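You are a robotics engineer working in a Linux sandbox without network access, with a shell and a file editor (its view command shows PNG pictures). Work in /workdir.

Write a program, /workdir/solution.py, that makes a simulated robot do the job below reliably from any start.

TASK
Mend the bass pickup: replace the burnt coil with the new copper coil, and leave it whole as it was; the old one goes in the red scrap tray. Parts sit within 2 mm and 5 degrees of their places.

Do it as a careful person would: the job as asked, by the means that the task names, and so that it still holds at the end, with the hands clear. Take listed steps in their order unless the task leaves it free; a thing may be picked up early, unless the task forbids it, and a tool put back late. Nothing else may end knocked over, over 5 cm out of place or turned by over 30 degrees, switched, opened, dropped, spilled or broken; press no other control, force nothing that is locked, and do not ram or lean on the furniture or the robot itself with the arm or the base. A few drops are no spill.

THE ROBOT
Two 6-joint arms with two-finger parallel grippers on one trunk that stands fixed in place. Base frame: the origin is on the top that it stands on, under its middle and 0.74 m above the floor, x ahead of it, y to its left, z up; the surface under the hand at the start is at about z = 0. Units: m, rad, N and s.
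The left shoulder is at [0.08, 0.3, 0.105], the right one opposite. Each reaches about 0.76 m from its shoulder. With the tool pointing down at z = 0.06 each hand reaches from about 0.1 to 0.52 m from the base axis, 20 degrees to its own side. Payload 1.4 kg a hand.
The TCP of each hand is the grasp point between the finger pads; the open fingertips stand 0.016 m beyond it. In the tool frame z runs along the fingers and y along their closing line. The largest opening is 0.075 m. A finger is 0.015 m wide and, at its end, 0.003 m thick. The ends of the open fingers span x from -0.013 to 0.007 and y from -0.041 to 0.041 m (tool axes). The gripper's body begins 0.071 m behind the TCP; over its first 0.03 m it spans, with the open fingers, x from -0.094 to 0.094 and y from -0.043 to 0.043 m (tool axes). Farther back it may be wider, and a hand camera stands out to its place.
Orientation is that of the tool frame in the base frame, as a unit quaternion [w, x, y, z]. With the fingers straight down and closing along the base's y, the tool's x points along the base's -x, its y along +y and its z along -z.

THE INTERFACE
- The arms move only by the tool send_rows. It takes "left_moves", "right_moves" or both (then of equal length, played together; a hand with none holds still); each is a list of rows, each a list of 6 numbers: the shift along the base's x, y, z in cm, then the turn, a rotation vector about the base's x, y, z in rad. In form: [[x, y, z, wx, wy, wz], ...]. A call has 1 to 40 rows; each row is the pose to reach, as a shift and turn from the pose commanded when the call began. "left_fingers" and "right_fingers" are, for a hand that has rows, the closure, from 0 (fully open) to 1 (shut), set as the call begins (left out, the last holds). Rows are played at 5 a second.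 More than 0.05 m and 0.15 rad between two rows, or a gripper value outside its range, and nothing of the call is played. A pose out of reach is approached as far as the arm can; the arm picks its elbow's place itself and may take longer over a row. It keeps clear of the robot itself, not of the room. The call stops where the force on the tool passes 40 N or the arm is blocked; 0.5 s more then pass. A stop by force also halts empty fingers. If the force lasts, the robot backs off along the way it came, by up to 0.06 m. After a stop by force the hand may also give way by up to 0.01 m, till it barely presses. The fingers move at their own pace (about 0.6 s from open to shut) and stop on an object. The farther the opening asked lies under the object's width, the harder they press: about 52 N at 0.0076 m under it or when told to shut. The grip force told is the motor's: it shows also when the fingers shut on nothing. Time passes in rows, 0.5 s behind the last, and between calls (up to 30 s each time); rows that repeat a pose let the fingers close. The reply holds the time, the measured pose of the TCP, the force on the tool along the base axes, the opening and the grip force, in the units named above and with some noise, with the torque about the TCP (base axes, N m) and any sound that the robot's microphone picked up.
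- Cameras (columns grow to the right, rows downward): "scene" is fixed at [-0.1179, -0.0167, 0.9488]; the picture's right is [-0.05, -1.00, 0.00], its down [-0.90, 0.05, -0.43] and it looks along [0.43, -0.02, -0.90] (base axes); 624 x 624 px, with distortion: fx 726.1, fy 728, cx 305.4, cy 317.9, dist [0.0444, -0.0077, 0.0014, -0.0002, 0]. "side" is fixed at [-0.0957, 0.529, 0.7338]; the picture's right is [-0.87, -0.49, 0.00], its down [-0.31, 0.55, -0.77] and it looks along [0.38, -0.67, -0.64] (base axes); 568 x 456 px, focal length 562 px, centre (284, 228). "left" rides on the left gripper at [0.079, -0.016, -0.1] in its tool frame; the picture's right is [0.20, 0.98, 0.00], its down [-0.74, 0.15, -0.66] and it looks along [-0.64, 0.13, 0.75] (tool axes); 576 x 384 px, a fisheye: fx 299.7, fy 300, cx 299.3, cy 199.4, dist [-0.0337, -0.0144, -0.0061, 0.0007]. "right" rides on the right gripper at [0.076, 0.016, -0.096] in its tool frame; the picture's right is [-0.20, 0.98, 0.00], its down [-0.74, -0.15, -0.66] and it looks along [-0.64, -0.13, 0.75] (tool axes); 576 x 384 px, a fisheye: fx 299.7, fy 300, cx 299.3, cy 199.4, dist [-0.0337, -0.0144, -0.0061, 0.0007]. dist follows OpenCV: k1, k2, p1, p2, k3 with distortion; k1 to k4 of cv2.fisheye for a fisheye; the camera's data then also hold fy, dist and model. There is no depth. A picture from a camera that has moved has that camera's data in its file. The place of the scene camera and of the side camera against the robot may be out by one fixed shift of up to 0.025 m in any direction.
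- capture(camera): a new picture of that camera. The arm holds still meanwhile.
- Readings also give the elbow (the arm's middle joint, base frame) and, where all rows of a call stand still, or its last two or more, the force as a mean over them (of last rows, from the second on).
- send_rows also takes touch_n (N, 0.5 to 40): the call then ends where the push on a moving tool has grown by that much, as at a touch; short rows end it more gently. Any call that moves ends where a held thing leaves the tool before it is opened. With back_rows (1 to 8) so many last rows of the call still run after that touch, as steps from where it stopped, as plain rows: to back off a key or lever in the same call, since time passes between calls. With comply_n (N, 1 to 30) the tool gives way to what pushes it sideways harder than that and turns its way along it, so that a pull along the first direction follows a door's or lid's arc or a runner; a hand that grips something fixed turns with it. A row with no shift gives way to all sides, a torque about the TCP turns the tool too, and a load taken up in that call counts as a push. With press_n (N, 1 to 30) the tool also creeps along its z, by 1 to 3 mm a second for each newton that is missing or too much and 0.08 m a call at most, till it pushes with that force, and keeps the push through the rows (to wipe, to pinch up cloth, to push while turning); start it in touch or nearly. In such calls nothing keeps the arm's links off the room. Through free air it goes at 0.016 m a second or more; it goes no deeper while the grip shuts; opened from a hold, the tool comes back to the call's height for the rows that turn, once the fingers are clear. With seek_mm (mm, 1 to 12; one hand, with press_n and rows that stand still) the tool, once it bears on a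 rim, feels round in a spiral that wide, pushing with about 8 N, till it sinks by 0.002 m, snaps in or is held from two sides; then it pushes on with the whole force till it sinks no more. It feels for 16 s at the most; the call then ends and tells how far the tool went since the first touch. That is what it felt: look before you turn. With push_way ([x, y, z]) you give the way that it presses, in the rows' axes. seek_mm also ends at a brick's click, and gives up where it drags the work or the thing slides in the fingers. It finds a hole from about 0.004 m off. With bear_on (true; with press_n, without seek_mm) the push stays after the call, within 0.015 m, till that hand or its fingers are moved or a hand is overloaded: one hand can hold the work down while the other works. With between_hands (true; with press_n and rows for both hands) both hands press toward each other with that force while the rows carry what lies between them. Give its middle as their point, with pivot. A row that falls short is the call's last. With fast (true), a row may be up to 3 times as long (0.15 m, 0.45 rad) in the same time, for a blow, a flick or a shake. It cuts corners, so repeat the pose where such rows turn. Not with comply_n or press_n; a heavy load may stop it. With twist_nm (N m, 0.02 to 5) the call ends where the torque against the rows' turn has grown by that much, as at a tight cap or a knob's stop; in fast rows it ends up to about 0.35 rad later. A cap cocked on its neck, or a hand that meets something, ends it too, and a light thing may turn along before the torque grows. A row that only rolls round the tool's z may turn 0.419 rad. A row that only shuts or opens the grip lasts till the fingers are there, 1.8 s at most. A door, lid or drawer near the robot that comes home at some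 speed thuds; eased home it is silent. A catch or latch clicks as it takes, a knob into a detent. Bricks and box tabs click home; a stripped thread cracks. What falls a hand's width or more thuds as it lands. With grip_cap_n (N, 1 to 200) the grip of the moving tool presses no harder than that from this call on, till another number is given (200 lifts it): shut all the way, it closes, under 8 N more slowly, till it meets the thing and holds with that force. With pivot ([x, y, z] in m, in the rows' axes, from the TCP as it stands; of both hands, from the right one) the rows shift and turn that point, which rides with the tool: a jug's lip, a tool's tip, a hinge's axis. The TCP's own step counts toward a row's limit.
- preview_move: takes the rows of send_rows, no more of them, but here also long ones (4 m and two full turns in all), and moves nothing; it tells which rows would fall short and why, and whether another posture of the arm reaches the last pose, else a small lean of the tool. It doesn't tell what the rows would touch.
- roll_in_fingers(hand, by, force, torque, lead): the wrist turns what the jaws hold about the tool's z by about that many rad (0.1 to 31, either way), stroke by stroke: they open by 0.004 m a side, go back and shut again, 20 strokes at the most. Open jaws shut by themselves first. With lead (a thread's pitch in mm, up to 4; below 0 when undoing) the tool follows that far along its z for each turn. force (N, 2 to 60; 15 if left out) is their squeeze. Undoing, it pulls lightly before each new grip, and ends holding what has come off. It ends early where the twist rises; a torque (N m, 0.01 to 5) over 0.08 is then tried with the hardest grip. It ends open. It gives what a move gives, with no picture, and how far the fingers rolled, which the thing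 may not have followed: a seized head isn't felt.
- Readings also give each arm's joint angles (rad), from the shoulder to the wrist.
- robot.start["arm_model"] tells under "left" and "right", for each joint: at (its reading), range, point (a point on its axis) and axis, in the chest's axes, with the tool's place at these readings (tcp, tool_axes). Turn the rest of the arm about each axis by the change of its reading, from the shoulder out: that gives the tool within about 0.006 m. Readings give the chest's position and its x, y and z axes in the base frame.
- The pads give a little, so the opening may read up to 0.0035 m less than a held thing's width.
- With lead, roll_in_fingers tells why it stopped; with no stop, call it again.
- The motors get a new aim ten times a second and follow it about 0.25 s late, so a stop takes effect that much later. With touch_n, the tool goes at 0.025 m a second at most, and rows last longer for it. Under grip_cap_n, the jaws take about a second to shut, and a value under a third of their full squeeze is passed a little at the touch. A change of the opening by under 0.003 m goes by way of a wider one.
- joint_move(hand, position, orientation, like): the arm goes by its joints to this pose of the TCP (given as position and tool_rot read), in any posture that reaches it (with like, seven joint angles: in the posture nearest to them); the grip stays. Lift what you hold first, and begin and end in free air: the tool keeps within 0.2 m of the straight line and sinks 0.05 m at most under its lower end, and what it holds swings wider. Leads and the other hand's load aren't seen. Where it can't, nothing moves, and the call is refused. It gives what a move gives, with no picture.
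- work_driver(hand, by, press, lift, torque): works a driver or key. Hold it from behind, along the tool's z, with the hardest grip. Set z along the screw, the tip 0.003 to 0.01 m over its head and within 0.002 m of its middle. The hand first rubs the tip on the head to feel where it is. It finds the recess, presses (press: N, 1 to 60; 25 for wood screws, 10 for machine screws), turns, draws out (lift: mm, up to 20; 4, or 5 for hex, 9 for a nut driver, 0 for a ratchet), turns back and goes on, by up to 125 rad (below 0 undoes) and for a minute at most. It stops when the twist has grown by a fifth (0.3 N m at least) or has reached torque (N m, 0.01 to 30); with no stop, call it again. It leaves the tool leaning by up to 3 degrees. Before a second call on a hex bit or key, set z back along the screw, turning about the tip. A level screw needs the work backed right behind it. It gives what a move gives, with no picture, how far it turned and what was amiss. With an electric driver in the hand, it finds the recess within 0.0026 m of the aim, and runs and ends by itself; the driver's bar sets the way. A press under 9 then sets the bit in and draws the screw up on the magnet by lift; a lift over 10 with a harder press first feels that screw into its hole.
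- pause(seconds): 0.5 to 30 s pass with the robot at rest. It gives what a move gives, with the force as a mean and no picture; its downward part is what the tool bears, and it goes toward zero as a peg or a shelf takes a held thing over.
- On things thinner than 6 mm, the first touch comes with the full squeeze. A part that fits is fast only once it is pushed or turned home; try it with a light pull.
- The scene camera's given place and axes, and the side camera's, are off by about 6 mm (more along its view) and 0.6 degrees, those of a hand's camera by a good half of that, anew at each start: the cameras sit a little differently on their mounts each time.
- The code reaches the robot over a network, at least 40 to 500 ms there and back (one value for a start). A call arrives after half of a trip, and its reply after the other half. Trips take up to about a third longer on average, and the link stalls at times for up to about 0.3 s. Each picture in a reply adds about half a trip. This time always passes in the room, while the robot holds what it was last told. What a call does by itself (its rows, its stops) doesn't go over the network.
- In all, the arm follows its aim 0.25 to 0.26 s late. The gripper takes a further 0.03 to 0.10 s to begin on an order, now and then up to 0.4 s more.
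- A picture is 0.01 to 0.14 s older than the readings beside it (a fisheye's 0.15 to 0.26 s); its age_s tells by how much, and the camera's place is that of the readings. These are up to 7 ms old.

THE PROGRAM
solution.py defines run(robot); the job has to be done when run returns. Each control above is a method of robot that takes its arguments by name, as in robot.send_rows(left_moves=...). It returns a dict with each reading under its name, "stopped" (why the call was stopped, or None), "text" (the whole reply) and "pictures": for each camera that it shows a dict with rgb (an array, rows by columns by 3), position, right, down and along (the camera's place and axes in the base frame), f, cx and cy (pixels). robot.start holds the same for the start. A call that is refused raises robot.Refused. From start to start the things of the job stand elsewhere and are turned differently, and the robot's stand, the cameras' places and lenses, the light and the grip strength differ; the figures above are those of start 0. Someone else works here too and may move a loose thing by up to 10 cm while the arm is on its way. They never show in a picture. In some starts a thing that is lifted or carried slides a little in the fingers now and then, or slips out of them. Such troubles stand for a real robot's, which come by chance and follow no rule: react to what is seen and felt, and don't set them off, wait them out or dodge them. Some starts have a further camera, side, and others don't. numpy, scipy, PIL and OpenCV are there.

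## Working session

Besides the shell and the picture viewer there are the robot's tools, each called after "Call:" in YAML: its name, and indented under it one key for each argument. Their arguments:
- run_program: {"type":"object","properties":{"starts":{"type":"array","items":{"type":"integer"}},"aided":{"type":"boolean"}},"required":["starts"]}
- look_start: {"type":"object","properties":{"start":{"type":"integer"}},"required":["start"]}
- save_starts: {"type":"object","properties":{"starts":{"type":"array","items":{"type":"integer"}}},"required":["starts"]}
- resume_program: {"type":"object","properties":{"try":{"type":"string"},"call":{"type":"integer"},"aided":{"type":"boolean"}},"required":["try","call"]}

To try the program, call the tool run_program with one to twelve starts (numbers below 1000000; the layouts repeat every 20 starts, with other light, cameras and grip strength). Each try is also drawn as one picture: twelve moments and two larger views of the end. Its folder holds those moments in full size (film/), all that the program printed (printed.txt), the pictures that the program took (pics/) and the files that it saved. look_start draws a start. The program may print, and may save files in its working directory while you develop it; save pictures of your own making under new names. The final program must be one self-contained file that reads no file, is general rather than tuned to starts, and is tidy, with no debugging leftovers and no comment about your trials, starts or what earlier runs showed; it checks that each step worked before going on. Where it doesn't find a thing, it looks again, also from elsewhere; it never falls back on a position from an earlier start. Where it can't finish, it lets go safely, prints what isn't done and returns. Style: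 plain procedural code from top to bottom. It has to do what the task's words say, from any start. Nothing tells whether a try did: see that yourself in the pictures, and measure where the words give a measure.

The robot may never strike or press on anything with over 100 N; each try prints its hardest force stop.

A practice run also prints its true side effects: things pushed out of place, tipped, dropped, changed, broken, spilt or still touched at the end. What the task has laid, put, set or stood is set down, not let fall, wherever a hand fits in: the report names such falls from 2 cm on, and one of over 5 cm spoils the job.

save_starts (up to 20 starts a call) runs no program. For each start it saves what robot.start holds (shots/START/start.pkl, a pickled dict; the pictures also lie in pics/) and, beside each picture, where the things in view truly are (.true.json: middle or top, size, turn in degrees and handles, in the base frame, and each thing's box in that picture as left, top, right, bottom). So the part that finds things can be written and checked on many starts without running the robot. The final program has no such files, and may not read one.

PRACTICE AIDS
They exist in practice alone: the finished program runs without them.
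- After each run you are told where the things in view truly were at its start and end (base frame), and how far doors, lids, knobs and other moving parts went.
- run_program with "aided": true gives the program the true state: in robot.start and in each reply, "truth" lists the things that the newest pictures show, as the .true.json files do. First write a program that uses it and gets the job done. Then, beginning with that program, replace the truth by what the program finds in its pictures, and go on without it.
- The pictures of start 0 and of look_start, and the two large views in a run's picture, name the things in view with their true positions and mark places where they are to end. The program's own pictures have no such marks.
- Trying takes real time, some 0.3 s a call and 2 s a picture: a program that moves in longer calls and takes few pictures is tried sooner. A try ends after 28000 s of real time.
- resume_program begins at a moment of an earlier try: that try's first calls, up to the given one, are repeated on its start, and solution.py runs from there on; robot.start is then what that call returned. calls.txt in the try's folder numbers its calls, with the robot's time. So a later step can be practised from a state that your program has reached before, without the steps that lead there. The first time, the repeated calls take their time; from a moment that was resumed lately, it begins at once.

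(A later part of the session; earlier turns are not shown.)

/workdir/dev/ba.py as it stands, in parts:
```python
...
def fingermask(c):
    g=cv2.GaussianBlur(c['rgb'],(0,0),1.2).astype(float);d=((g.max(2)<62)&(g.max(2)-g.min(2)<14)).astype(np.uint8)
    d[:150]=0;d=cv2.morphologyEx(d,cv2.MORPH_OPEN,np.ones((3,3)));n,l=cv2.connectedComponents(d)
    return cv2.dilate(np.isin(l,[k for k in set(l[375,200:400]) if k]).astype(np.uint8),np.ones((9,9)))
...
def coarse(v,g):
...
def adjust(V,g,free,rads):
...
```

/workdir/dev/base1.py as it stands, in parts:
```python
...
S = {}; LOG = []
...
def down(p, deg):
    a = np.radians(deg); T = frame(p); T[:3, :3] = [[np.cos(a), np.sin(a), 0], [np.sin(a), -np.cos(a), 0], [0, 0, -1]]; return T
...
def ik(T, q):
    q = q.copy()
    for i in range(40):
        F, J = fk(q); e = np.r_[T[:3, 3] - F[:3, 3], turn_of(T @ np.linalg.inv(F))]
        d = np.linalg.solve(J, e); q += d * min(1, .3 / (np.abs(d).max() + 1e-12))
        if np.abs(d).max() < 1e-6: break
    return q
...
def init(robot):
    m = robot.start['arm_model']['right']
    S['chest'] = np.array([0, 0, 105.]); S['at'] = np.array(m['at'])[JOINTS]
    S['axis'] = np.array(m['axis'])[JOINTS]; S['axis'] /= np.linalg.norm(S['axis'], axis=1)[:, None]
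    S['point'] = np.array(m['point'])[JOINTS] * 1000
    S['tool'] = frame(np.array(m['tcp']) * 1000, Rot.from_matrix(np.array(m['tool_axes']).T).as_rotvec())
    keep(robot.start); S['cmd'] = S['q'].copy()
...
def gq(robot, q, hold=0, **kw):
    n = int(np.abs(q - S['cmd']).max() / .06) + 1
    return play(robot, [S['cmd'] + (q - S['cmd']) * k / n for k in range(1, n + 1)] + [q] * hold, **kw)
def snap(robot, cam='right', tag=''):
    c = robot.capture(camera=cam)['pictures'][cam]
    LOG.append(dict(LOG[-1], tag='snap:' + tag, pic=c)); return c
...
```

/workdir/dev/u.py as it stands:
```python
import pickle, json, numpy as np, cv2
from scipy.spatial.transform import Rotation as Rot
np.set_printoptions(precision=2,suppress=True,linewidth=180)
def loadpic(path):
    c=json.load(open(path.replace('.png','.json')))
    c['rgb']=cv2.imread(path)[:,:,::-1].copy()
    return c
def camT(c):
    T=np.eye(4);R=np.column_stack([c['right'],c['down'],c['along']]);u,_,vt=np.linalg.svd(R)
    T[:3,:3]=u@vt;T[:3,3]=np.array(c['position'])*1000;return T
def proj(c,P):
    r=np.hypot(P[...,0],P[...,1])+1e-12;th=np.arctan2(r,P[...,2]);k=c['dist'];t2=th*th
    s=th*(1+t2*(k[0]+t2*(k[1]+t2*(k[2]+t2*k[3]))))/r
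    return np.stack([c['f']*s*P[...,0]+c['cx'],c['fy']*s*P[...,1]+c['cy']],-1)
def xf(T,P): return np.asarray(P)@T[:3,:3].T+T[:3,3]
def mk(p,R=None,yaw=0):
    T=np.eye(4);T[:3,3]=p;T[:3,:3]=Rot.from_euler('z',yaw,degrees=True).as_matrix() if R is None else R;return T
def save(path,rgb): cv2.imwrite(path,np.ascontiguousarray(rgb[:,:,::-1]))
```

View /tmp/a.png

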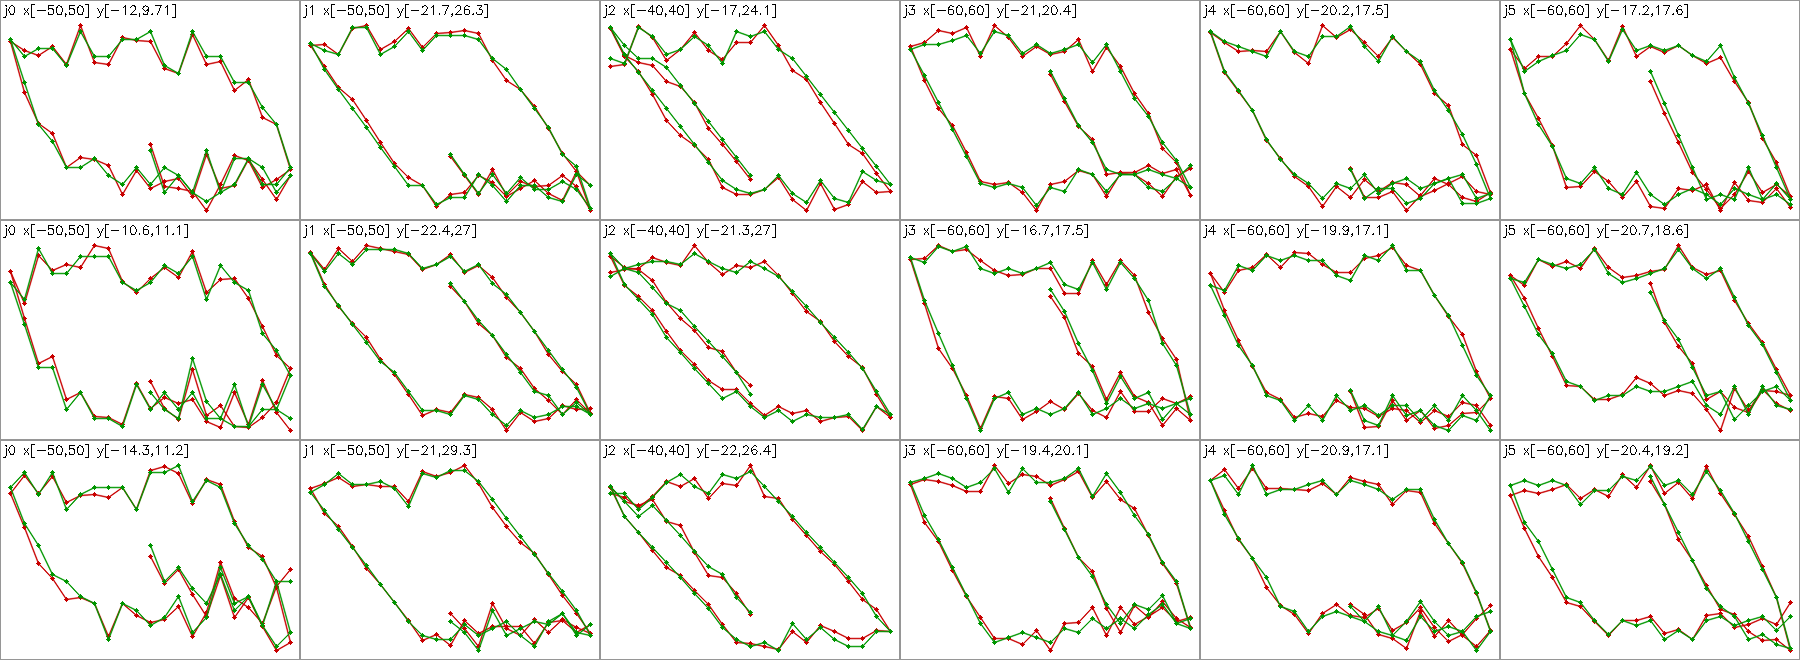

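```bash
cd /workdir; cat > /tmp/t.py <<'EOF'
import sys; sys.path.insert(0,'dev')
from ba import *
np.set_printoptions(precision=1)
V0,g=pickle.load(open('/tmp/ba.pkl','rb'))
for s in (0,2,5):
    L=pickle.load(open(f'runs/005_start{s}/log.pkl','rb'))
    Ls=[l for l in L if l['tag']=='sweep'];q=np.array([l['q'] for l in Ls]);qr=np.array([l['qr'] for l in Ls])
    if s!=2:
      for j in (0,1): print(np.diff(qr[:,j])*1e3)
    H=mk([269,-115,0] if s!=2 else [319,-215,0],yaw=-90);V=[]
    for l in L:
        if l['tag']=='snap:sweep':
            c=dict(l['pic']);c['sm']=gaussian_filter(c['rgb'].astype(float),(.4,.4,0));c['fm']=fingermask(c)
            v=dict(c=c,what=('holder','cover'),T=np.linalg.inv(camT(c))@(H if not V else camT(V[-1]['c'])@V[-1]['T']),l=l)
            if not V: coarse(v,g)
            import io,contextlib
            with contextlib.redirect_stdout(io.StringIO()): adjust([v],g,[],[8,6,4,3,2,2])
            V.append(v)
    for v in V:
        E=camT(v['c'])@v['T'];print(s,(v['l']['q']-V[0]['l']['q'])*1e3,E[:3,3]+E[:3,2]*50-H[:3,3]-[0,0,50],np.degrees(Rot.from_matrix(E[:3,:3]@H[:3,:3].T).as_rotvec()))
EOF
python /tmp/t.py
```

```text
[  0.   7.   3.   4.   6.   9.   5.   2.   5.   7.   0.  -3.  -2.  -5.  -2.  -5.  -2. -10.  -4.  -1.  -6.  -5.  -7.  -5.  -2.  -9.  -3.  -5.  -6.  -3.   0.   0.   3.   2.   5.
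   6.   3.   4.   7.   3.   7.   4.   3.  10.   0.   6.   8.   4.   2.   7.]
[  0.   0.  10.   0.   9.   2.   5.   7.   3.   0.   6.  -2.   2.   0.   0.   0.  -2.   0.  -4.  -5.  -5.  -9.   0.  -9.  -7.   2.  -5. -12.  -4.  -3.  -2.   0.   0.   0.   0.
   0.   0.   5.   0.   7.   5.  11.   2.   1.   9.   5.   2.   4.  12.   2.]
0 [0. 0. 0. 0. 0. 0.] [ 2.4  1.8 -6.4] [-0.9  2.1 -2.2]
0 [12.2  9.9  1.2  1.7 15.4  3.7] [ 2.   1.2 -6.3] [-1.   2.  -2.3]
0 [34.9 35.  -5.9 25.9 42.1 27.1] [ 1.4  0.2 -7.7] [-1.3  2.4 -2.1]
0 [43.1 40.8 -7.9 31.6 52.9 37.1] [ 2.6 -0.2 -6.6] [-0.9  2.1 -2.4]
0 [29.3 39.7 -8.3 30.1 47.7 27.4] [ 3.   0.2 -6.6] [-0.5  2.2 -2.5]
0 [12.1 32.2 -3.2  4.5 28.2  6.6] [ 3.4  1.1 -6.5] [-0.5  2.  -2.5]
0 [-10.4   9.9   9.2 -12.9  -0.3 -16.1] [ 3.   1.3 -6.1] [-0.5  2.1 -2.5]
0 [-29.6 -13.4  31.6 -38.  -24.1 -43.3] [ 3.   2.3 -5.4] [-0.5  2.  -2.4]
0 [-37.6 -22.   37.9 -55.5 -32.4 -55. ] [ 2.6  2.3 -5.9] [-0.7  2.1 -2.4]
0 [-21.9 -21.9  38.3 -48.4 -25.8 -40.9] [ 0.6  1.8 -5.6] [-1.2  2.1 -2.3]
0 [ -5.2  -9.9  30.5 -24.5  -6.  -23.6] [ 2.4  1.8 -6.5] [-1.2  2.1 -2.5]
0 [18.7  9.6 16.8 -3.2 20.8  4.6] [ 1.8  0.4 -6.4] [-1.3  2.1 -2.2]
0 [35.9 28.5  2.1 20.8 46.4 25.3] [ 1.5 -0.5 -6.5] [-1.2  2.1 -2.3]
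2 [0. 0. 0. 0. 0. 0.] [-0.6  6.6  4.8] [ 2.  -0.3 -1.8]
2 [16.1  1.  -1.5  4.9 18.2 -0.7] [-1.9  6.1  4.5] [ 1.9 -0.1 -1.9]
2 [35.8  5.7 -1.6 24.2 43.6 25.2] [-2.   6.3  4.3] [ 1.8  0.  -2. ]
2 [46.4 17.3 -8.7 40.3 59.4 35.3] [-1.5  5.4  4. ] [ 2.  -0.  -2.2]
2 [ 30.5  17.  -10.5  26.3  49.3  25.8] [-0.6  6.   4.2] [ 2.2 -0.4 -2.1]
2 [12.2  8.4 -4.6  5.2 23.8  2.5] [-0.5  5.9  4.5] [ 2.2 -0.1 -2.2]
2 [ -4.  -10.7   9.6 -19.1   3.8 -16.6] [-0.2  6.   4.9] [ 2.3 -0.2 -2.1]
2 [-25.2 -29.9  20.3 -38.6 -23.9 -42.9] [0.  6.2 5.3] [ 2.2 -0.2 -2. ]
2 [-37.9 -45.3  36.9 -57.6 -37.8 -57.7] [0.  5.8 5.2] [ 2.  -0.2 -2.1]
2 [-24.1 -43.6  35.5 -42.4 -29.1 -48.7] [-1.2  6.6  4.9] [ 1.8  0.  -1.9]
2 [ -3.2 -33.7  31.1 -19.3  -3.2 -21.4] [-1.4  6.4  4.8] [ 1.8 -0.1 -1.9]
2 [ 15.3 -18.5  20.7   1.7  20.1  -2.9] [-1.3  6.3  4.7] [ 1.7  0.1 -2. ]
2 [40.1  8.3 -1.4 29.2 45.7 25.5] [-2.6  6.   4.3] [ 1.6  0.2 -2.1]
[  0.   7.   2.   3.   9.   0.   7.   1.   2.   7.   2.  -2.  -3.  -2.   0.  -4.  -8.   0.  -6.  -5. -10.  -2.  -5.  -5.  -6.  -7.   0.  -8.  -2.  -7.   0.   2.   1.   4.   3.
   4.   0.  10.   4.   3.   6.   8.   0.   7.  12.   0.   6.   1.  11.   5.]
[  2.   0.  16.  -2.   7.   7.   4.   8.   0.   4.   2.   0.   0.   0.   0.   0.   0.   0.  -2.  -5.  -7.  -4. -14.   0.  -3.  -6.  -5.  -2.  -8.  -7.   0.   0.   0.   0.   0.
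   0.   0.   1.   4.   5.   9.   2.   7.   7.   1.   2.  12.   7.  -1.   8.]
5 [0. 0. 0. 0. 0. 0.] [ -3.6 -18.3   6.5] [-2.7  2.2 -3.3]
5 [11.7 15.9  0.3  0.7 15.1  1.7] [ -3.6 -18.1   7.3] [-2.9  2.1 -3.3]
5 [30.3 38.4 -3.4 26.  41.8 14. ] [ -3.5 -18.6   8. ] [-2.9  1.9 -3.5]
5 [ 40.   44.9 -10.4  34.2  56.5  29.9] [ -2.7 -18.6   8.1] [-2.7  1.9 -3.5]
5 [30.6 43.8 -9.6 27.6 47.4 27.2] [ -1.5 -17.8   7.6] [-2.4  2.  -3.6]
5 [11.8 38.5 -7.6  2.7 26.1  3.5] [ -2.9 -18.2   7.3] [-2.4  2.1 -3.7]
5 [-11.5  14.5   8.7 -17.   -0.4 -25.7] [ -3.3 -18.2   6.7] [-2.5  2.3 -3.6]
5 [-31.3  -3.1  25.7 -44.4 -24.2 -50.6] [ -3.3 -17.7   6. ] [-2.3  2.6 -3.6]
5 [-41.  -16.4  36.  -57.1 -34.6 -64. ] [ -3.6 -18.2   5.8] [-2.5  2.5 -3.7]
5 [-26.5 -16.8  36.8 -53.9 -26.  -54. ] [ -4.  -18.1   6. ] [-2.8  2.4 -3.4]
5 [ -9.2  -8.5  39.  -32.4  -2.1 -28.9] [ -3.9 -18.1   6.7] [-2.8  2.1 -3.4]
5 [12.2 16.7 19.6 -5.1 20.3 -4.8] [ -3.2 -18.5   7.5] [-2.9  2.  -3.5]
5 [30.7 38.3 -3.9 24.8 41.8 18.7] [ -3.4 -18.9   8. ] [-3.   1.9 -3.5]
```

```bash
cd /workdir; cat > /tmp/t.py <<'EOF'
import sys; sys.path.insert(0,'dev')
from u import *
L=[l for l in pickle.load(open('runs/005_start5/log.pkl','rb')) if l['tag']=='snap:fing']
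ims=[]
for l in (L[0],L[4]):
    print(l['gap'])
    im=l['pic']['rgb'][130:384,90:540].astype(float);im=(255*(im/255)**.55).astype(np.uint8)
    im=cv2.resize(im,None,fx=3,fy=3,interpolation=cv2.INTER_CUBIC)
    for x in range(100,540,20): cv2.putText(im,str(x),((x-90)*3,12),0,.45,(255,0,0));cv2.line(im,((x-90)*3+1,0),((x-90)*3+1,20),(255,0,0))
    for y in range(140,384,20): cv2.putText(im,str(y),(12,(y-130)*3),0,.45,(255,0,0));cv2.line(im,(0,(y-130)*3+1),(12,(y-130)*3+1),(255,0,0))
    ims.append(im)
print([l['gap'] for l in L])
save('/tmp/a.png',np.vstack(ims))
EOF
python /tmp/t.py
```

```text
0.075
0.0
[0.075, 0.0529, 0.03, 0.019, 0.0]
```

View /tmp/a.png

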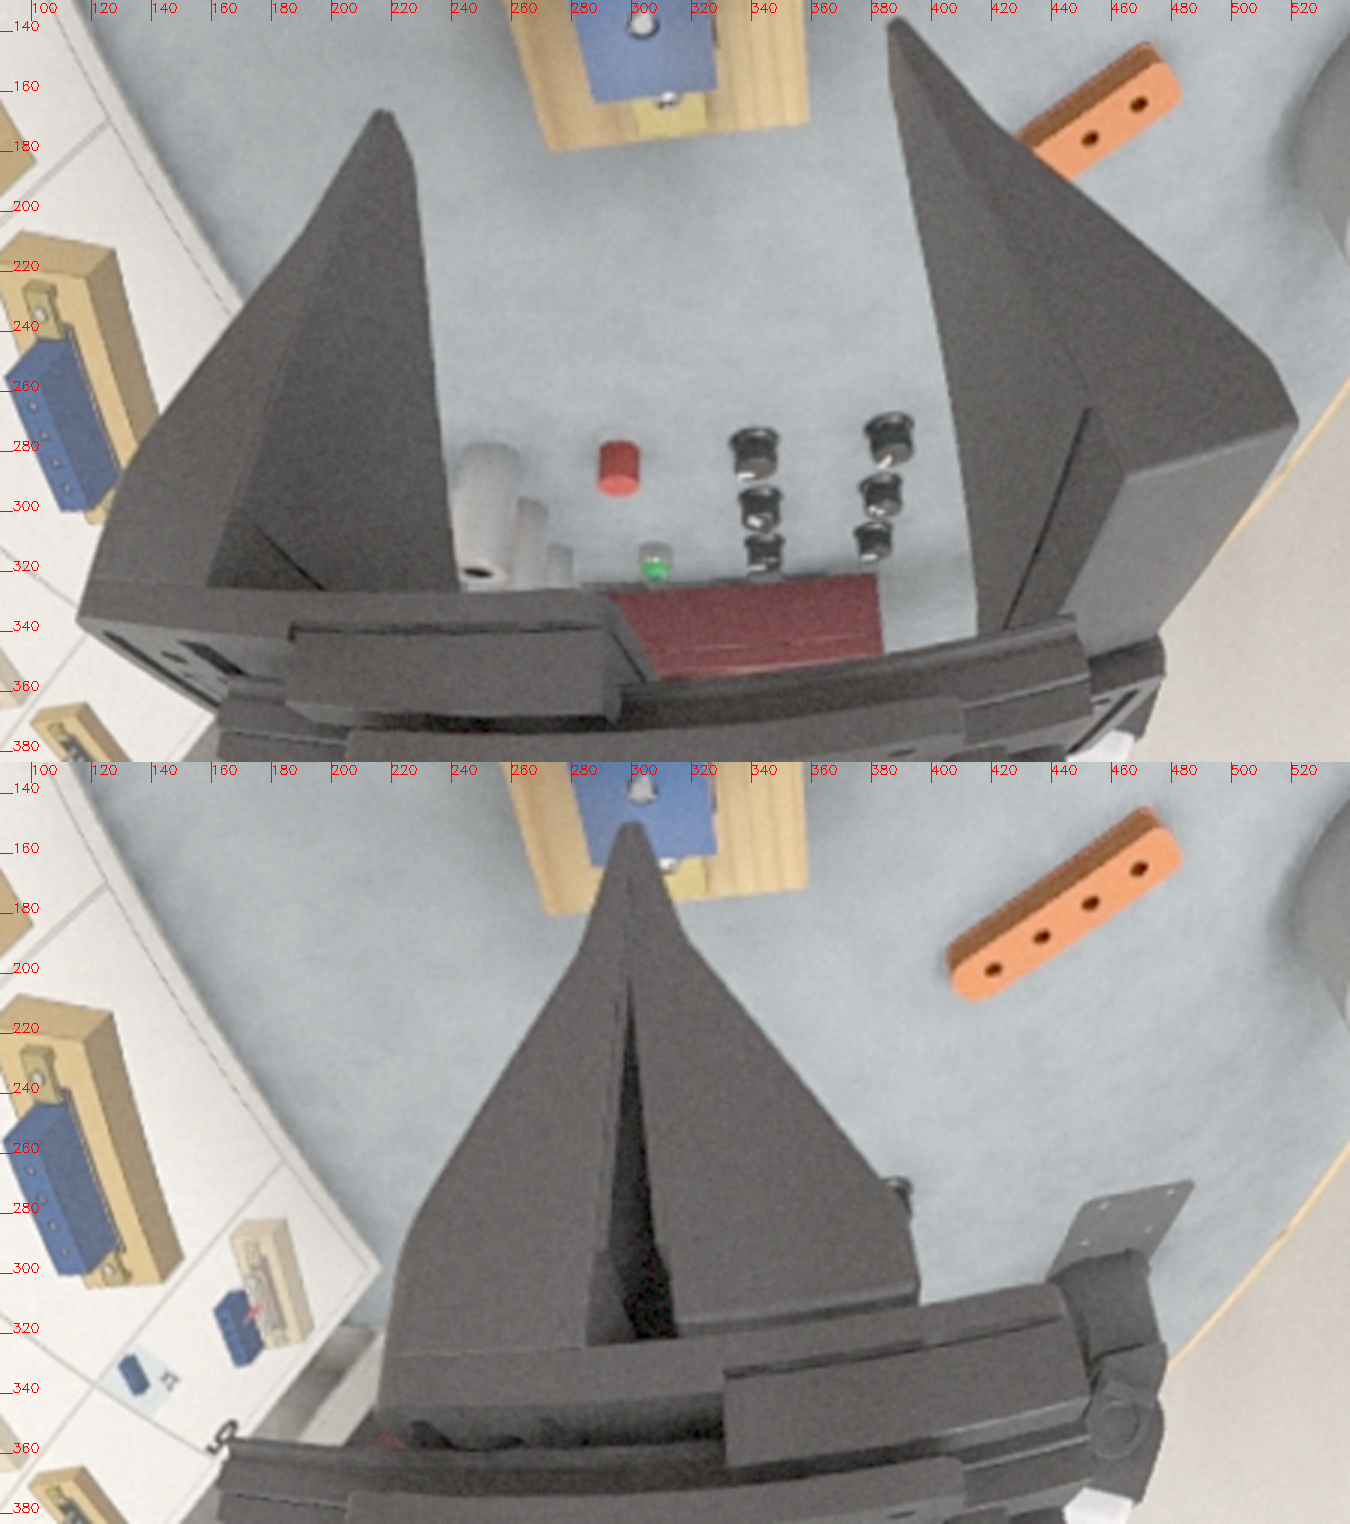

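```bash
cd /workdir; cat > dev/fing.py <<'EOF'
import sys; sys.path.insert(0,'/workdir/dev')
from ba import *
NOM=mk([79,16,-100],Rot.from_euler('ZXZ',[-78.3,41.04,180],degrees=True).as_matrix())
c=pickle.load(open('shots/5/start.pkl','rb'))['pictures']['right']
picks={'A0':[(-1,75,220,167),(1,75,386,137.3),(1,0,300,150)],'A1':[(-1,75,216,166.7),(1,75,391,136),(-1,0,296.7,150),(1,0,303.7,149.7)],
'A2':[(-1,75,191.7,206.7),(1,75,425,173.3),(-1,0,283.3,194.3),(1,0,319.3,189.3)],'A3':[(-1,75,135,281.7),(1,75,512.7,248.3),(-1,0,226.7,286),(1,0,391.7,277.7)],
'B1':[(-1,75,227.3,183.3),(1,75,386,155)],'B2':[(-1,75,242,325),(1,75,415.7,336.7)]}
names=list(picks)
def pt(v,s,gap): return np.array([v[0],s*(gap/2+v[1]),v[2]])
def f(x):
    T=np.linalg.inv(mk(x[:3])@NOM);r=[]
    for k,n in enumerate(names):
        v=x[3+3*k:][:3]
        for s,gap,a,b in picks[n]: r+=list(proj(c,xf(T,pt(v,s,gap)))-[a,b])
        if n in('A0','B1','B2'): r.append(v[1]*3)
    return np.r_[r,x[0],x[2]]
x=least_squares(f,np.r_[0,0,0,np.tile([0,0,0],6)]).x;print(x.reshape(-1,3),np.abs(f(x)).max())
Vx=x[3:].reshape(-1,3);T5=x[:3]
E=[(0,1,3),(1,2,14),(2,3,30),(4,0,6),(5,4,40)]
def pts(Vx,gap):
    P=[];D=[]
    for s in (-1,1):
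        for a,b,n in E:
            A,B=pt(Vx[a],s,gap),pt(Vx[b],s,gap);t=.1+.8*(np.arange(n)+.5)/n
            P.append(A+(B-A)*t[:,None]);D.append(np.tile(s*(B-A)/np.linalg.norm(B-A),(n,1)))
    return np.vstack(P),np.vstack(D)
views=[]
for i in range(20): views.append((i,75,pickle.load(open(f'shots/{i}/start.pkl','rb'))['pictures']['right']))
for i in (0,2,5):
    for l in pickle.load(open(f'runs/005_start{i}/log.pkl','rb')):
        if l['tag']=='snap:fing' and l['gap']>.04: views.append((i,l['gap']*1000,l['pic']))
cams=np.zeros((20,6))
def Tof(x): return np.linalg.inv(mk(x[:3])@NOM@mk([0,0,0],Rot.from_rotvec(x[3:]/100).as_matrix()))
def meas(c,x,Vx,gap,rad):
    P,D=pts(Vx,gap);T=Tof(x);uv=proj(c,xf(T,P));d=proj(c,xf(T,P+.1*D))-uv;d/=np.linalg.norm(d,axis=1)[:,None];n=np.stack([d[:,1],-d[:,0]],1)
    s=np.arange(-rad,rad+.01,.25);q=uv[:,None]+s[None,:,None]*n[:,None]
    v=map_coordinates(c['g'],[q[...,1],q[...,0]],order=1);gr=(v[:,4:]-v[:,:-4]);s=s[2:-2];i=np.clip(gr.argmax(1),1,len(s)-2);r=np.arange(len(i))
    a,b,e=gr[r,i-1],gr[r,i],gr[r,i+1];off=s[i]+np.clip(.125*(a-e)/np.minimum(a-2*b+e,-1e-6),-.25,.25)
    return uv+off[:,None]*n,n,np.clip(b/10,0,1)
for i,gap,c in views:
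    c['g']=gaussian_filter(c['rgb'].astype(float).mean(2),.6)
for i,gap,c in views[:20]:
    g=gaussian_filter(np.log(c['g']+10),1.5);gy,gx=np.gradient(g);P,D=pts(Vx,gap);best=(-1,)
    T=Tof(np.zeros(6));uv=proj(c,xf(T,P));d=proj(c,xf(T,P+.1*D))-uv;d/=np.linalg.norm(d,axis=1)[:,None];n=np.stack([d[:,1],-d[:,0]],1)
    gr=np.stack(np.meshgrid(*[np.arange(-9,9.1,1)]*3),-1).reshape(-1,3)
    ij=np.clip(proj(c,xf(T,P[None]-gr[:,None])).round().astype(int),0,[575,383])
    sc=np.clip(gx[ij[...,1],ij[...,0]]*n[:,0]+gy[ij[...,1],ij[...,0]]*n[:,1],-.05,.1).mean(1);cams[i,:3]=gr[sc.argmax()]
for rad in (5,3,2,2):
    ms=[meas(c,cams[i],Vx,gap,rad) for i,gap,c in views];V0=Vx.copy()
    def res(x):
        V=x[:18].reshape(6,3);C=x[18:].reshape(20,6);r=[]
        for (i,gap,c),(p,n,w) in zip(views,ms):
            e=((proj(c,xf(Tof(C[i]),pts(V,gap)[0]))-p)*n).sum(1)*w;r.append(e/np.sqrt(1+np.abs(e)/.3)/.3)
        return np.r_[np.concatenate(r),(V-V0).ravel()/2,C[:,:3].ravel()/3,C[:,3:].ravel()/2.,V[[0,4,5],1]*2]
    x=least_squares(res,np.r_[Vx.ravel(),cams.ravel()],max_nfev=6).x;Vx=x[:18].reshape(6,3);cams=x[18:].reshape(20,6)
    print(rad,np.sqrt(np.mean(res(x)**2))*.3)
print(Vx);print(cams.T);print(cams.mean(0),cams.std(0))
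ims=[]
for i,gap,c in (views[3],views[9],views[21],views[-2]):
    im=cv2.resize(c['rgb'][120:350,110:530],None,fx=2,fy=2,interpolation=cv2.INTER_CUBIC)
    for p in proj(c,xf(Tof(cams[i]),pts(Vx,gap)[0])): cv2.circle(im,tuple((((p-[110,120]+.5)*2-.5)*16).round().astype(int)),14,(0,255,0),-1,cv2.LINE_AA,4)
    ims.append(im)
save('/tmp/a.png',np.vstack([np.hstack(ims[:2]),np.hstack(ims[2:])]))
EOF
python dev/fing.py
```

```text
[[  0.    -3.39   0.  ]
 [ 13.35  -0.38   8.23]
 [ 14.36   1.28   7.13]
 [ 13.61   6.44 -19.15]
 [ 10.55  23.8  -54.92]
 [  3.12  -0.24   9.29]
 [-39.18  -0.24 -50.65]] 15.579014688529924
5 0.29732203439860594
3 0.22197937055048808
2 0.18507695224233991
2 0.18141114806260522
[[  5.68   0.59  15.57]
 [  7.1    2.91  14.64]
 [  7.19   7.78 -13.12]
 [  7.34  24.34 -53.28]
 [ -6.88  -0.08  12.25]
 [-53.25   2.71 -40.48]]
[[ 3.59  0.76  2.82 -1.48  1.3  -4.55 -2.39  0.88  2.16 -5.21  4.4   3.45  1.03  1.92 -0.65  1.34  5.12 -5.59  2.03 -6.2 ]
 [ 0.93 -2.48  1.22  0.75 -1.26 -2.19  2.16  3.31  0.52 -0.77  1.29 -1.12 -2.69  0.52 -1.11  1.72  1.87  3.07 -2.18  1.47]
 [ 3.02 -1.52  2.74 -1.74 -7.01  2.66 -0.7  -3.29 -2.12  3.05 -7.85  1.11  5.11 -6.89  5.54 -2.89 -5.62 10.74 -3.99  5.91]
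 [-0.66 -0.05 -0.04  0.38  0.24 -0.24 -0.37  0.15  0.33 -0.49  0.12 -0.21  0.3   0.36 -0.24 -0.04 -0.66  1.59  0.45  0.34]
 [ 2.38 -0.13 -0.13  1.43  0.19 -0.03  1.04  0.19  0.49  0.29  0.62  0.5  -0.64  0.25  0.11 -0.51  1.09 -0.77 -0.19 -0.2 ]
 [ 0.23 -0.03 -0.24  0.09 -0.44  0.4   0.25 -0.58 -0.65 -0.01  0.51  0.17  0.05 -0.52 -0.09  0.03  0.11  0.34  0.13  0.2 ]]
[ 0.24  0.25 -0.19  0.06  0.3  -0.  ] [3.33 1.81 4.88 0.49 0.73 0.32]
```

View /tmp/a.png

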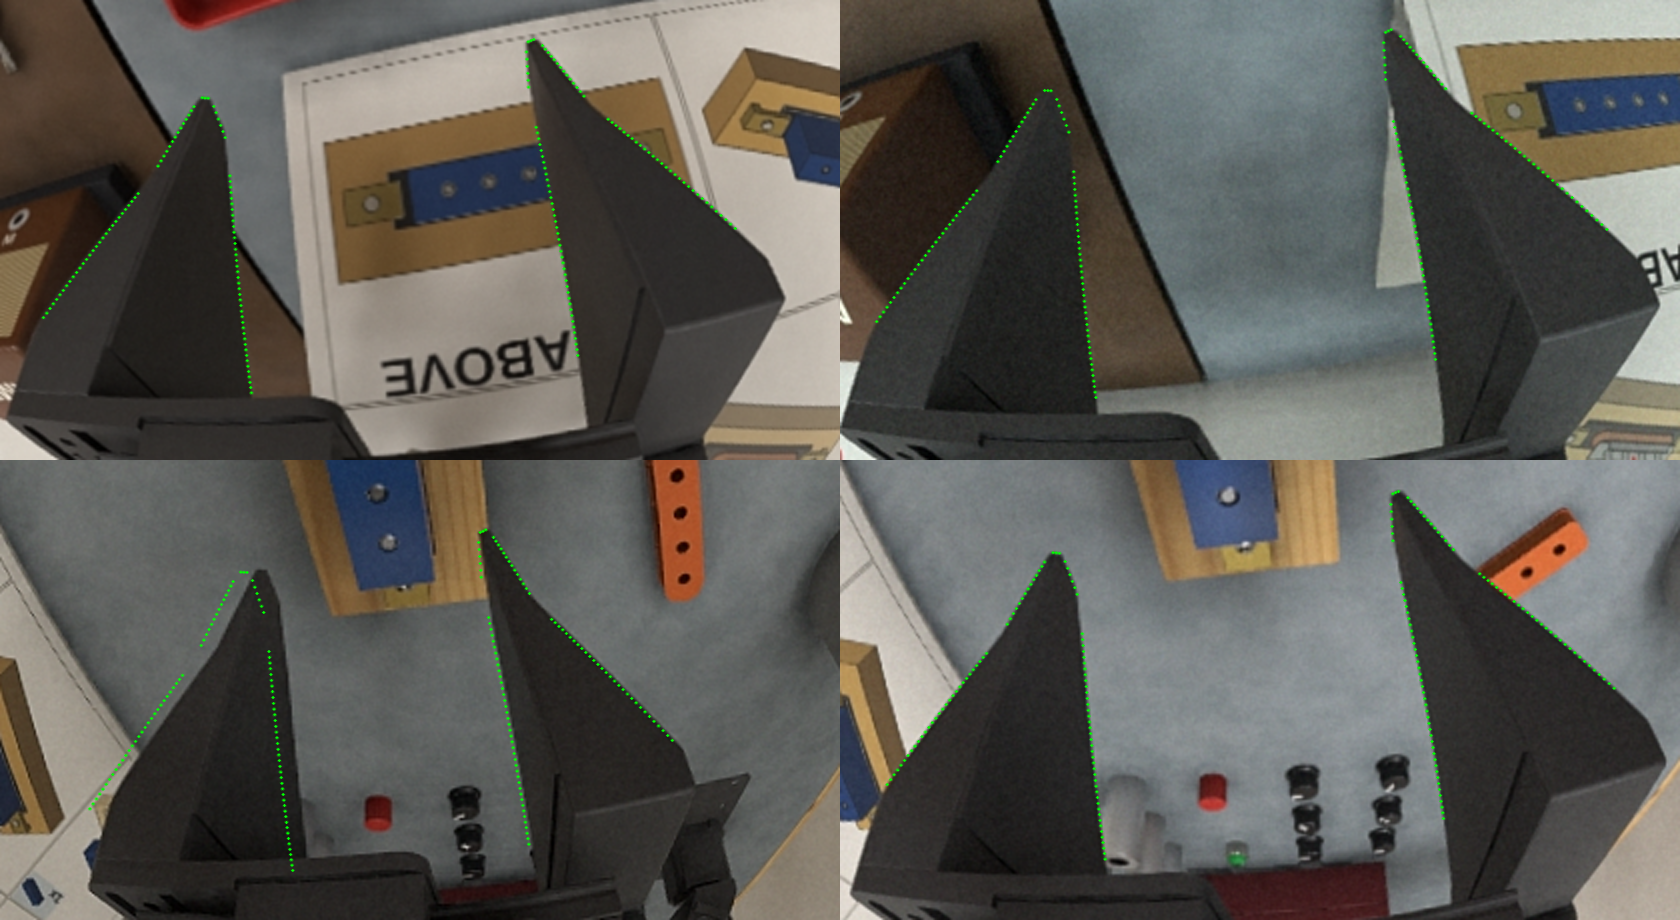

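```bash
cd /workdir; cat > dev/e5.py <<'EOF'
def run(robot):
    init(robot)
    c = np.array([t for t in robot.start['truth'] if 'cover' in t['name']][0]['centre']) * [1000, 1000, 0]
    gq(robot, ik(down([300, -250, 170], 200), S['q']))
    for d, h in (([-20, -30, 150], 270), ([0, 0, 110], 270), ([0, -20, 88], 270), ([-30, 0, 100], 180), ([-10, 20, 110], 135), ([-10, -20, 110], 225), ([10, -20, 120], 305),
                 ([-90, -10, 130], 270), ([70, -10, 120], 270), ([-60, 90, 140], 230), ([-100, 50, 130], 180)):
        gq(robot, ik(down(c + d, h), S['q']), hold=1); snap(robot, tag='holder')
    q0 = ik(down(c + [-90, -20, 110], 255), S['q']); gq(robot, q0)
    for f in (0, .27, .5):
        gq(robot, q0, hold=4, right_fingers=f); snap(robot, tag='fing')
    save()
EOF
cat dev/base1.py dev/e5.py > solution.py
```

```text
(no output)
```

Call:
run_program:
  starts: [0,3,5,8,12,17]
  aided: true

```text
start 0: the program ran to its end; ended at 57 s after 30 calls; force stops 0; side effects: none; picture: runs/006_start0/film.png
truly, at the start (base frame, m): copper coil middle [0.146, -0.047, 0.006], turned 101.0 degrees; white taped coil middle [0.269, -0.115, 0.044], turned -90.0 degrees; blue pickup cover middle [0.269, -0.115, 0.039], turned -90.0 degrees; scrap top [0.284, -0.275, 0.004], turned 0.0 degrees; valve shield middle [0.379, 0.275, 0.03], turned -90.0 degrees; valve shield middle [0.439, 0.275, 0.03], turned -90.0 degrees; valve shield middle [0.379, 0.219, 0.03], turned -90.0 degrees; green pilot jewel middle [0.319, 0.275, 0.009], turned -90.0 degrees; valve shield middle [0.379, 0.163, 0.03], turned -90.0 degrees; red scrap tray middle [0.284, -0.275, 0.013], turned 0.0 degrees; pointer knob middle [0.259, 0.275, 0.008], turned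 -100.0 degrees; red fuse cap middle [0.319, 0.163, 0.01], turned -90.0 degrees; pointer knob middle [0.259, 0.219, 0.008], turned -145.0 degrees; red patch plug middle [0.31, -0.422, 0.007], turned -90.0 degrees; pointer knob middle [0.259, 0.163, 0.008], turned -60.0 degrees; pointer knob middle [0.199, 0.275, 0.008], turned -70.0 degrees
truly, at the end (base frame, m): copper coil middle [0.146, -0.047, 0.006], turned 101.0 degrees; blue pickup cover middle [0.269, -0.115, 0.039], turned -90.0 degrees; scrap top [0.284, -0.275, 0.004], turned 0.0 degrees; valve shield middle [0.379, 0.275, 0.03], turned -90.0 degrees; valve shield middle [0.439, 0.275, 0.03], turned -90.0 degrees; valve shield middle [0.379, 0.219, 0.03], turned -90.0 degrees; green pilot jewel middle [0.319, 0.275, 0.009], turned -90.0 degrees; valve shield middle [0.379, 0.163, 0.03], turned -90.0 degrees; pointer knob middle [0.259, 0.275, 0.008], turned -100.0 degrees; red fuse cap middle [0.319, 0.163, 0.01], turned -90.0 degrees; pointer knob middle [0.259, 0.219, 0.008], turned -145.0 degrees; red scrap tray middle [0.284, -0.275, 0.013], turned 0.0 degrees; pointer knob middle [0.259, 0.163, 0.008], turned -60.0 degrees; pointer knob middle [0.199, 0.275, 0.008], turned -70.0 degrees; amplifier chassis middle [0.284, 0.5, 0.063], turned -90.0 degrees; pointer knob middle [0.199, 0.219, 0.008], turned -125.0 degrees

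start 3: the program ran to its end; ended at 66 s after 30 calls; force stops 0; side effects: none; picture: runs/006_start3/film.png
truly, at the start (base frame, m): copper coil middle [0.129, -0.169, 0.006], turned 133.0 degrees; white taped coil middle [0.319, -0.165, 0.044], turned -90.0 degrees; blue pickup cover middle [0.319, -0.165, 0.039], turned -90.0 degrees; scrap top [0.334, -0.325, 0.004], turned 0.0 degrees; valve shield middle [0.429, 0.225, 0.03], turned -90.0 degrees; valve shield middle [0.429, 0.169, 0.03], turned -90.0 degrees; green pilot jewel middle [0.369, 0.225, 0.009], turned -90.0 degrees; red scrap tray middle [0.334, -0.325, 0.013], turned 0.0 degrees; valve shield middle [0.489, 0.225, 0.03], turned -90.0 degrees; pointer knob middle [0.309, 0.225, 0.008], turned -100.0 degrees; valve shield middle [0.429, 0.113, 0.03], turned -90.0 degrees; pointer knob middle [0.309, 0.169, 0.008], turned -145.0 degrees; red fuse cap middle [0.369, 0.113, 0.01], turned -90.0 degrees; pointer knob middle [0.309, 0.113, 0.008], turned -60.0 degrees; pointer knob middle [0.249, 0.225, 0.008], turned -70.0 degrees; pointer knob middle [0.249, 0.169, 0.008], turned -125.0 degrees
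truly, at the end (base frame, m): copper coil middle [0.129, -0.169, 0.006], turned 133.0 degrees; blue pickup cover middle [0.319, -0.165, 0.039], turned -90.0 degrees; scrap top [0.334, -0.325, 0.004], turned 0.0 degrees; valve shield middle [0.429, 0.225, 0.03], turned -90.0 degrees; valve shield middle [0.429, 0.169, 0.03], turned -90.0 degrees; green pilot jewel middle [0.369, 0.225, 0.009], turned -90.0 degrees; valve shield middle [0.489, 0.225, 0.03], turned -90.0 degrees; pointer knob middle [0.309, 0.225, 0.008], turned -100.0 degrees; valve shield middle [0.429, 0.113, 0.03], turned -90.0 degrees; pointer knob middle [0.309, 0.169, 0.008], turned -145.0 degrees; red fuse cap middle [0.369, 0.113, 0.01], turned -90.0 degrees; pointer knob middle [0.309, 0.113, 0.008], turned -60.0 degrees; pointer knob middle [0.249, 0.225, 0.008], turned -70.0 degrees; pointer knob middle [0.249, 0.169, 0.008], turned -125.0 degrees; red scrap tray middle [0.334, -0.325, 0.013], turned 0.0 degrees; pointer knob middle [0.249, 0.113, 0.008], turned -40.0 degrees

start 5: the program ran to its end; ended at 59 s after 30 calls; force stops 0; side effects: none; picture: runs/006_start5/film.png
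truly, at the start (base frame, m): copper coil middle [0.152, 0.0, 0.006], turned 39.0 degrees; blue pickup cover middle [0.269, -0.115, 0.039], turned -90.0 degrees; scrap top [0.284, -0.275, 0.004], turned 0.0 degrees; valve shield middle [0.379, 0.275, 0.03], turned -90.0 degrees; valve shield middle [0.439, 0.275, 0.03], turned -90.0 degrees; valve shield middle [0.379, 0.219, 0.03], turned -90.0 degrees; green pilot jewel middle [0.319, 0.275, 0.009], turned -90.0 degrees; valve shield middle [0.379, 0.163, 0.03], turned -90.0 degrees; red scrap tray middle [0.284, -0.275, 0.013], turned 0.0 degrees; pointer knob middle [0.259, 0.275, 0.008], turned -100.0 degrees; red fuse cap middle [0.319, 0.163, 0.01], turned -90.0 degrees; pointer knob middle [0.259, 0.219, 0.008], turned -145.0 degrees; red patch plug middle [0.31, -0.422, 0.007], turned -90.0 degrees; pointer knob middle [0.259, 0.163, 0.008], turned -60.0 degrees; red patch plug middle [0.31, -0.464, 0.007], turned -90.0 degrees; pointer knob middle [0.199, 0.275, 0.008], turned -70.0 degrees
truly, at the end (base frame, m): copper coil middle [0.152, 0.0, 0.006], turned 39.0 degrees; blue pickup cover middle [0.269, -0.115, 0.039], turned -90.0 degrees; scrap top [0.284, -0.275, 0.004], turned 0.0 degrees; valve shield middle [0.379, 0.275, 0.03], turned -90.0 degrees; valve shield middle [0.439, 0.275, 0.03], turned -90.0 degrees; valve shield middle [0.379, 0.219, 0.03], turned -90.0 degrees; green pilot jewel middle [0.319, 0.275, 0.009], turned -90.0 degrees; valve shield middle [0.379, 0.163, 0.03], turned -90.0 degrees; pointer knob middle [0.259, 0.275, 0.008], turned -100.0 degrees; red fuse cap middle [0.319, 0.163, 0.01], turned -90.0 degrees; pointer knob middle [0.259, 0.219, 0.008], turned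 -145.0 degrees; red scrap tray middle [0.284, -0.275, 0.013], turned 0.0 degrees; pointer knob middle [0.259, 0.163, 0.008], turned -60.0 degrees; pointer knob middle [0.199, 0.275, 0.008], turned -70.0 degrees; amplifier chassis middle [0.284, 0.5, 0.063], turned -90.0 degrees; pointer knob middle [0.199, 0.219, 0.008], turned -125.0 degrees

start 8: the program ran to its end; ended at 69 s after 30 calls; force stops 0; side effects: none; picture: runs/006_start8/film.png
truly, at the start (base frame, m): copper coil middle [0.411, -0.236, 0.006], turned 97.0 degrees; white taped coil middle [0.319, -0.215, 0.044], turned -90.0 degrees; blue pickup cover middle [0.319, -0.215, 0.039], turned -90.0 degrees; scrap top [0.334, -0.375, 0.004], turned 0.0 degrees; amplifier chassis middle [0.334, 0.4, 0.063], turned -90.0 degrees; red scrap tray middle [0.334, -0.375, 0.013], turned 0.0 degrees; valve shield middle [0.429, 0.175, 0.03], turned -90.0 degrees; green pilot jewel middle [0.369, 0.175, 0.009], turned -90.0 degrees; valve shield middle [0.489, 0.175, 0.03], turned -90.0 degrees; pointer knob middle [0.309, 0.175, 0.008], turned -100.0 degrees; valve shield middle [0.429, 0.119, 0.03], turned -90.0 degrees; pickup leaflet middle [0.597, -0.178, 0.133], turned -96.0 degrees; pointer knob middle [0.249, 0.175, 0.008], turned -70.0 degrees; pointer knob middle [0.309, 0.119, 0.008], turned -145.0 degrees; amplifier leaflet middle [0.633, 0.4, 0.133], turned -90.0 degrees; valve shield middle [0.429, 0.063, 0.03], turned -90.0 degrees
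truly, at the end (base frame, m): copper coil middle [0.411, -0.236, 0.006], turned 97.0 degrees; blue pickup cover middle [0.319, -0.215, 0.039], turned -90.0 degrees; scrap top [0.334, -0.375, 0.004], turned 0.0 degrees; amplifier chassis middle [0.334, 0.4, 0.063], turned -90.0 degrees; valve shield middle [0.429, 0.175, 0.03], turned -90.0 degrees; green pilot jewel middle [0.369, 0.175, 0.009], turned -90.0 degrees; valve shield middle [0.489, 0.175, 0.03], turned -90.0 degrees; red scrap tray middle [0.334, -0.375, 0.013], turned 0.0 degrees; pointer knob middle [0.309, 0.175, 0.008], turned -100.0 degrees; valve shield middle [0.429, 0.119, 0.03], turned -90.0 degrees; pointer knob middle [0.249, 0.175, 0.008], turned -70.0 degrees; pointer knob middle [0.309, 0.119, 0.008], turned -145.0 degrees; amplifier leaflet middle [0.633, 0.4, 0.133], turned -90.0 degrees; valve shield middle [0.429, 0.063, 0.03], turned -90.0 degrees; pointer knob middle [0.249, 0.119, 0.008], turned -125.0 degrees; red fuse cap middle [0.369, 0.063, 0.01], turned -90.0 degrees

start 12: the program ran to its end; ended at 63 s after 30 calls; force stops 0; side effects: none; picture: runs/006_start12/film.png
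truly, at the start (base frame, m): copper coil middle [0.188, -0.081, 0.006], turned -163.0 degrees; white taped coil middle [0.319, -0.115, 0.044], turned -90.0 degrees; blue pickup cover middle [0.319, -0.115, 0.039], turned -90.0 degrees; scrap top [0.334, -0.275, 0.004], turned 0.0 degrees; valve shield middle [0.429, 0.219, 0.03], turned -90.0 degrees; valve shield middle [0.429, 0.163, 0.03], turned -90.0 degrees; valve shield middle [0.429, 0.275, 0.03], turned -90.0 degrees; red scrap tray middle [0.334, -0.275, 0.013], turned 0.0 degrees; red fuse cap middle [0.369, 0.163, 0.01], turned -90.0 degrees; green pilot jewel middle [0.369, 0.275, 0.009], turned -90.0 degrees; pointer knob middle [0.309, 0.219, 0.008], turned -145.0 degrees; valve shield middle [0.489, 0.275, 0.03], turned -90.0 degrees; pointer knob middle [0.309, 0.163, 0.008], turned -60.0 degrees; pointer knob middle [0.309, 0.275, 0.008], turned -100.0 degrees; red patch plug middle [0.36, -0.422, 0.007], turned -90.0 degrees; pointer knob middle [0.249, 0.219, 0.008], turned -125.0 degrees
truly, at the end (base frame, m): copper coil middle [0.188, -0.081, 0.006], turned -163.0 degrees; blue pickup cover middle [0.319, -0.115, 0.039], turned -90.0 degrees; scrap top [0.334, -0.275, 0.004], turned 0.0 degrees; valve shield middle [0.429, 0.219, 0.03], turned -90.0 degrees; valve shield middle [0.429, 0.163, 0.03], turned -90.0 degrees; valve shield middle [0.429, 0.275, 0.03], turned -90.0 degrees; red fuse cap middle [0.369, 0.163, 0.01], turned -90.0 degrees; green pilot jewel middle [0.369, 0.275, 0.009], turned -90.0 degrees; pointer knob middle [0.309, 0.219, 0.008], turned -145.0 degrees; valve shield middle [0.489, 0.275, 0.03], turned -90.0 degrees; pointer knob middle [0.309, 0.163, 0.008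], turned -60.0 degrees; pointer knob middle [0.309, 0.275, 0.008], turned -100.0 degrees; pointer knob middle [0.249, 0.219, 0.008], turned -125.0 degrees; pointer knob middle [0.249, 0.163, 0.008], turned -40.0 degrees; pointer knob middle [0.249, 0.275, 0.008], turned -70.0 degrees; red scrap tray middle [0.334, -0.275, 0.013], turned 0.0 degrees

start 17: the program ran to its end; ended at 55 s after 30 calls; force stops 0; side effects: none; picture: runs/006_start17/film.png
truly, at the start (base frame, m): copper coil middle [0.204, 0.038, 0.006], turned -77.0 degrees; white taped coil middle [0.269, -0.115, 0.044], turned -90.0 degrees; blue pickup cover middle [0.269, -0.115, 0.039], turned -90.0 degrees; scrap top [0.284, -0.275, 0.004], turned 0.0 degrees; valve shield middle [0.379, 0.275, 0.03], turned -90.0 degrees; valve shield middle [0.439, 0.275, 0.03], turned -90.0 degrees; valve shield middle [0.379, 0.219, 0.03], turned -90.0 degrees; green pilot jewel middle [0.319, 0.275, 0.009], turned -90.0 degrees; valve shield middle [0.379, 0.163, 0.03], turned -90.0 degrees; red scrap tray middle [0.284, -0.275, 0.013], turned 0.0 degrees; pointer knob middle [0.259, 0.275, 0.008], turned -100.0 degrees; red fuse cap middle [0.319, 0.163, 0.01], turned -90.0 degrees; pointer knob middle [0.259, 0.219, 0.008], turned -145.0 degrees; red patch plug middle [0.31, -0.422, 0.007], turned -90.0 degrees; pointer knob middle [0.259, 0.163, 0.008], turned -60.0 degrees; pointer knob middle [0.199, 0.275, 0.008], turned -70.0 degrees
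truly, at the end (base frame, m): copper coil middle [0.204, 0.038, 0.006], turned -77.0 degrees; blue pickup cover middle [0.269, -0.115, 0.039], turned -90.0 degrees; scrap top [0.284, -0.275, 0.004], turned 0.0 degrees; valve shield middle [0.379, 0.275, 0.03], turned -90.0 degrees; valve shield middle [0.439, 0.275, 0.03], turned -90.0 degrees; valve shield middle [0.379, 0.219, 0.03], turned -90.0 degrees; green pilot jewel middle [0.319, 0.275, 0.009], turned -90.0 degrees; valve shield middle [0.379, 0.163, 0.03], turned -90.0 degrees; pointer knob middle [0.259, 0.275, 0.008], turned -100.0 degrees; red fuse cap middle [0.319, 0.163, 0.01], turned -90.0 degrees; pointer knob middle [0.259, 0.219, 0.008], turned -145.0 degrees; red scrap tray middle [0.284, -0.275, 0.013], turned 0.0 degrees; pointer knob middle [0.259, 0.163, 0.008], turned -60.0 degrees; pointer knob middle [0.199, 0.275, 0.008], turned -70.0 degrees; pointer knob middle [0.199, 0.219, 0.008], turned -125.0 degrees; amplifier chassis middle [0.284, 0.5, 0.063], turned -90.0 degrees
```

```bash
cd /workdir; ls runs dev; cat > /tmp/t.py <<'EOF'
import sys; sys.path.insert(0,'dev')
from u import *
ims=[]
for s in (3,17):
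    L=[l for l in pickle.load(open(f'runs/006_start{s}/log.pkl','rb')) if 'pic' in l]
    ims+=[cv2.resize(l['pic']['rgb'],(288,192),interpolation=cv2.INTER_AREA) for l in L[:12]]
save('/tmp/a.png',np.vstack([np.hstack(ims[i:i+6]) for i in range(0,24,6)]))
EOF
python /tmp/t.py
```

```text
dev:
ba.py
base0.py
base1.py
e1.py
e2.py
e3.py
e4.py
e5.py
fing.py
kin0.py
mont.py
plot.py
u.py

runs:
002_start0
003_start0
004_start0
005_start0
005_start2
005_start5
006_start0
006_start12
006_start17
006_start3
006_start5
006_start8
```

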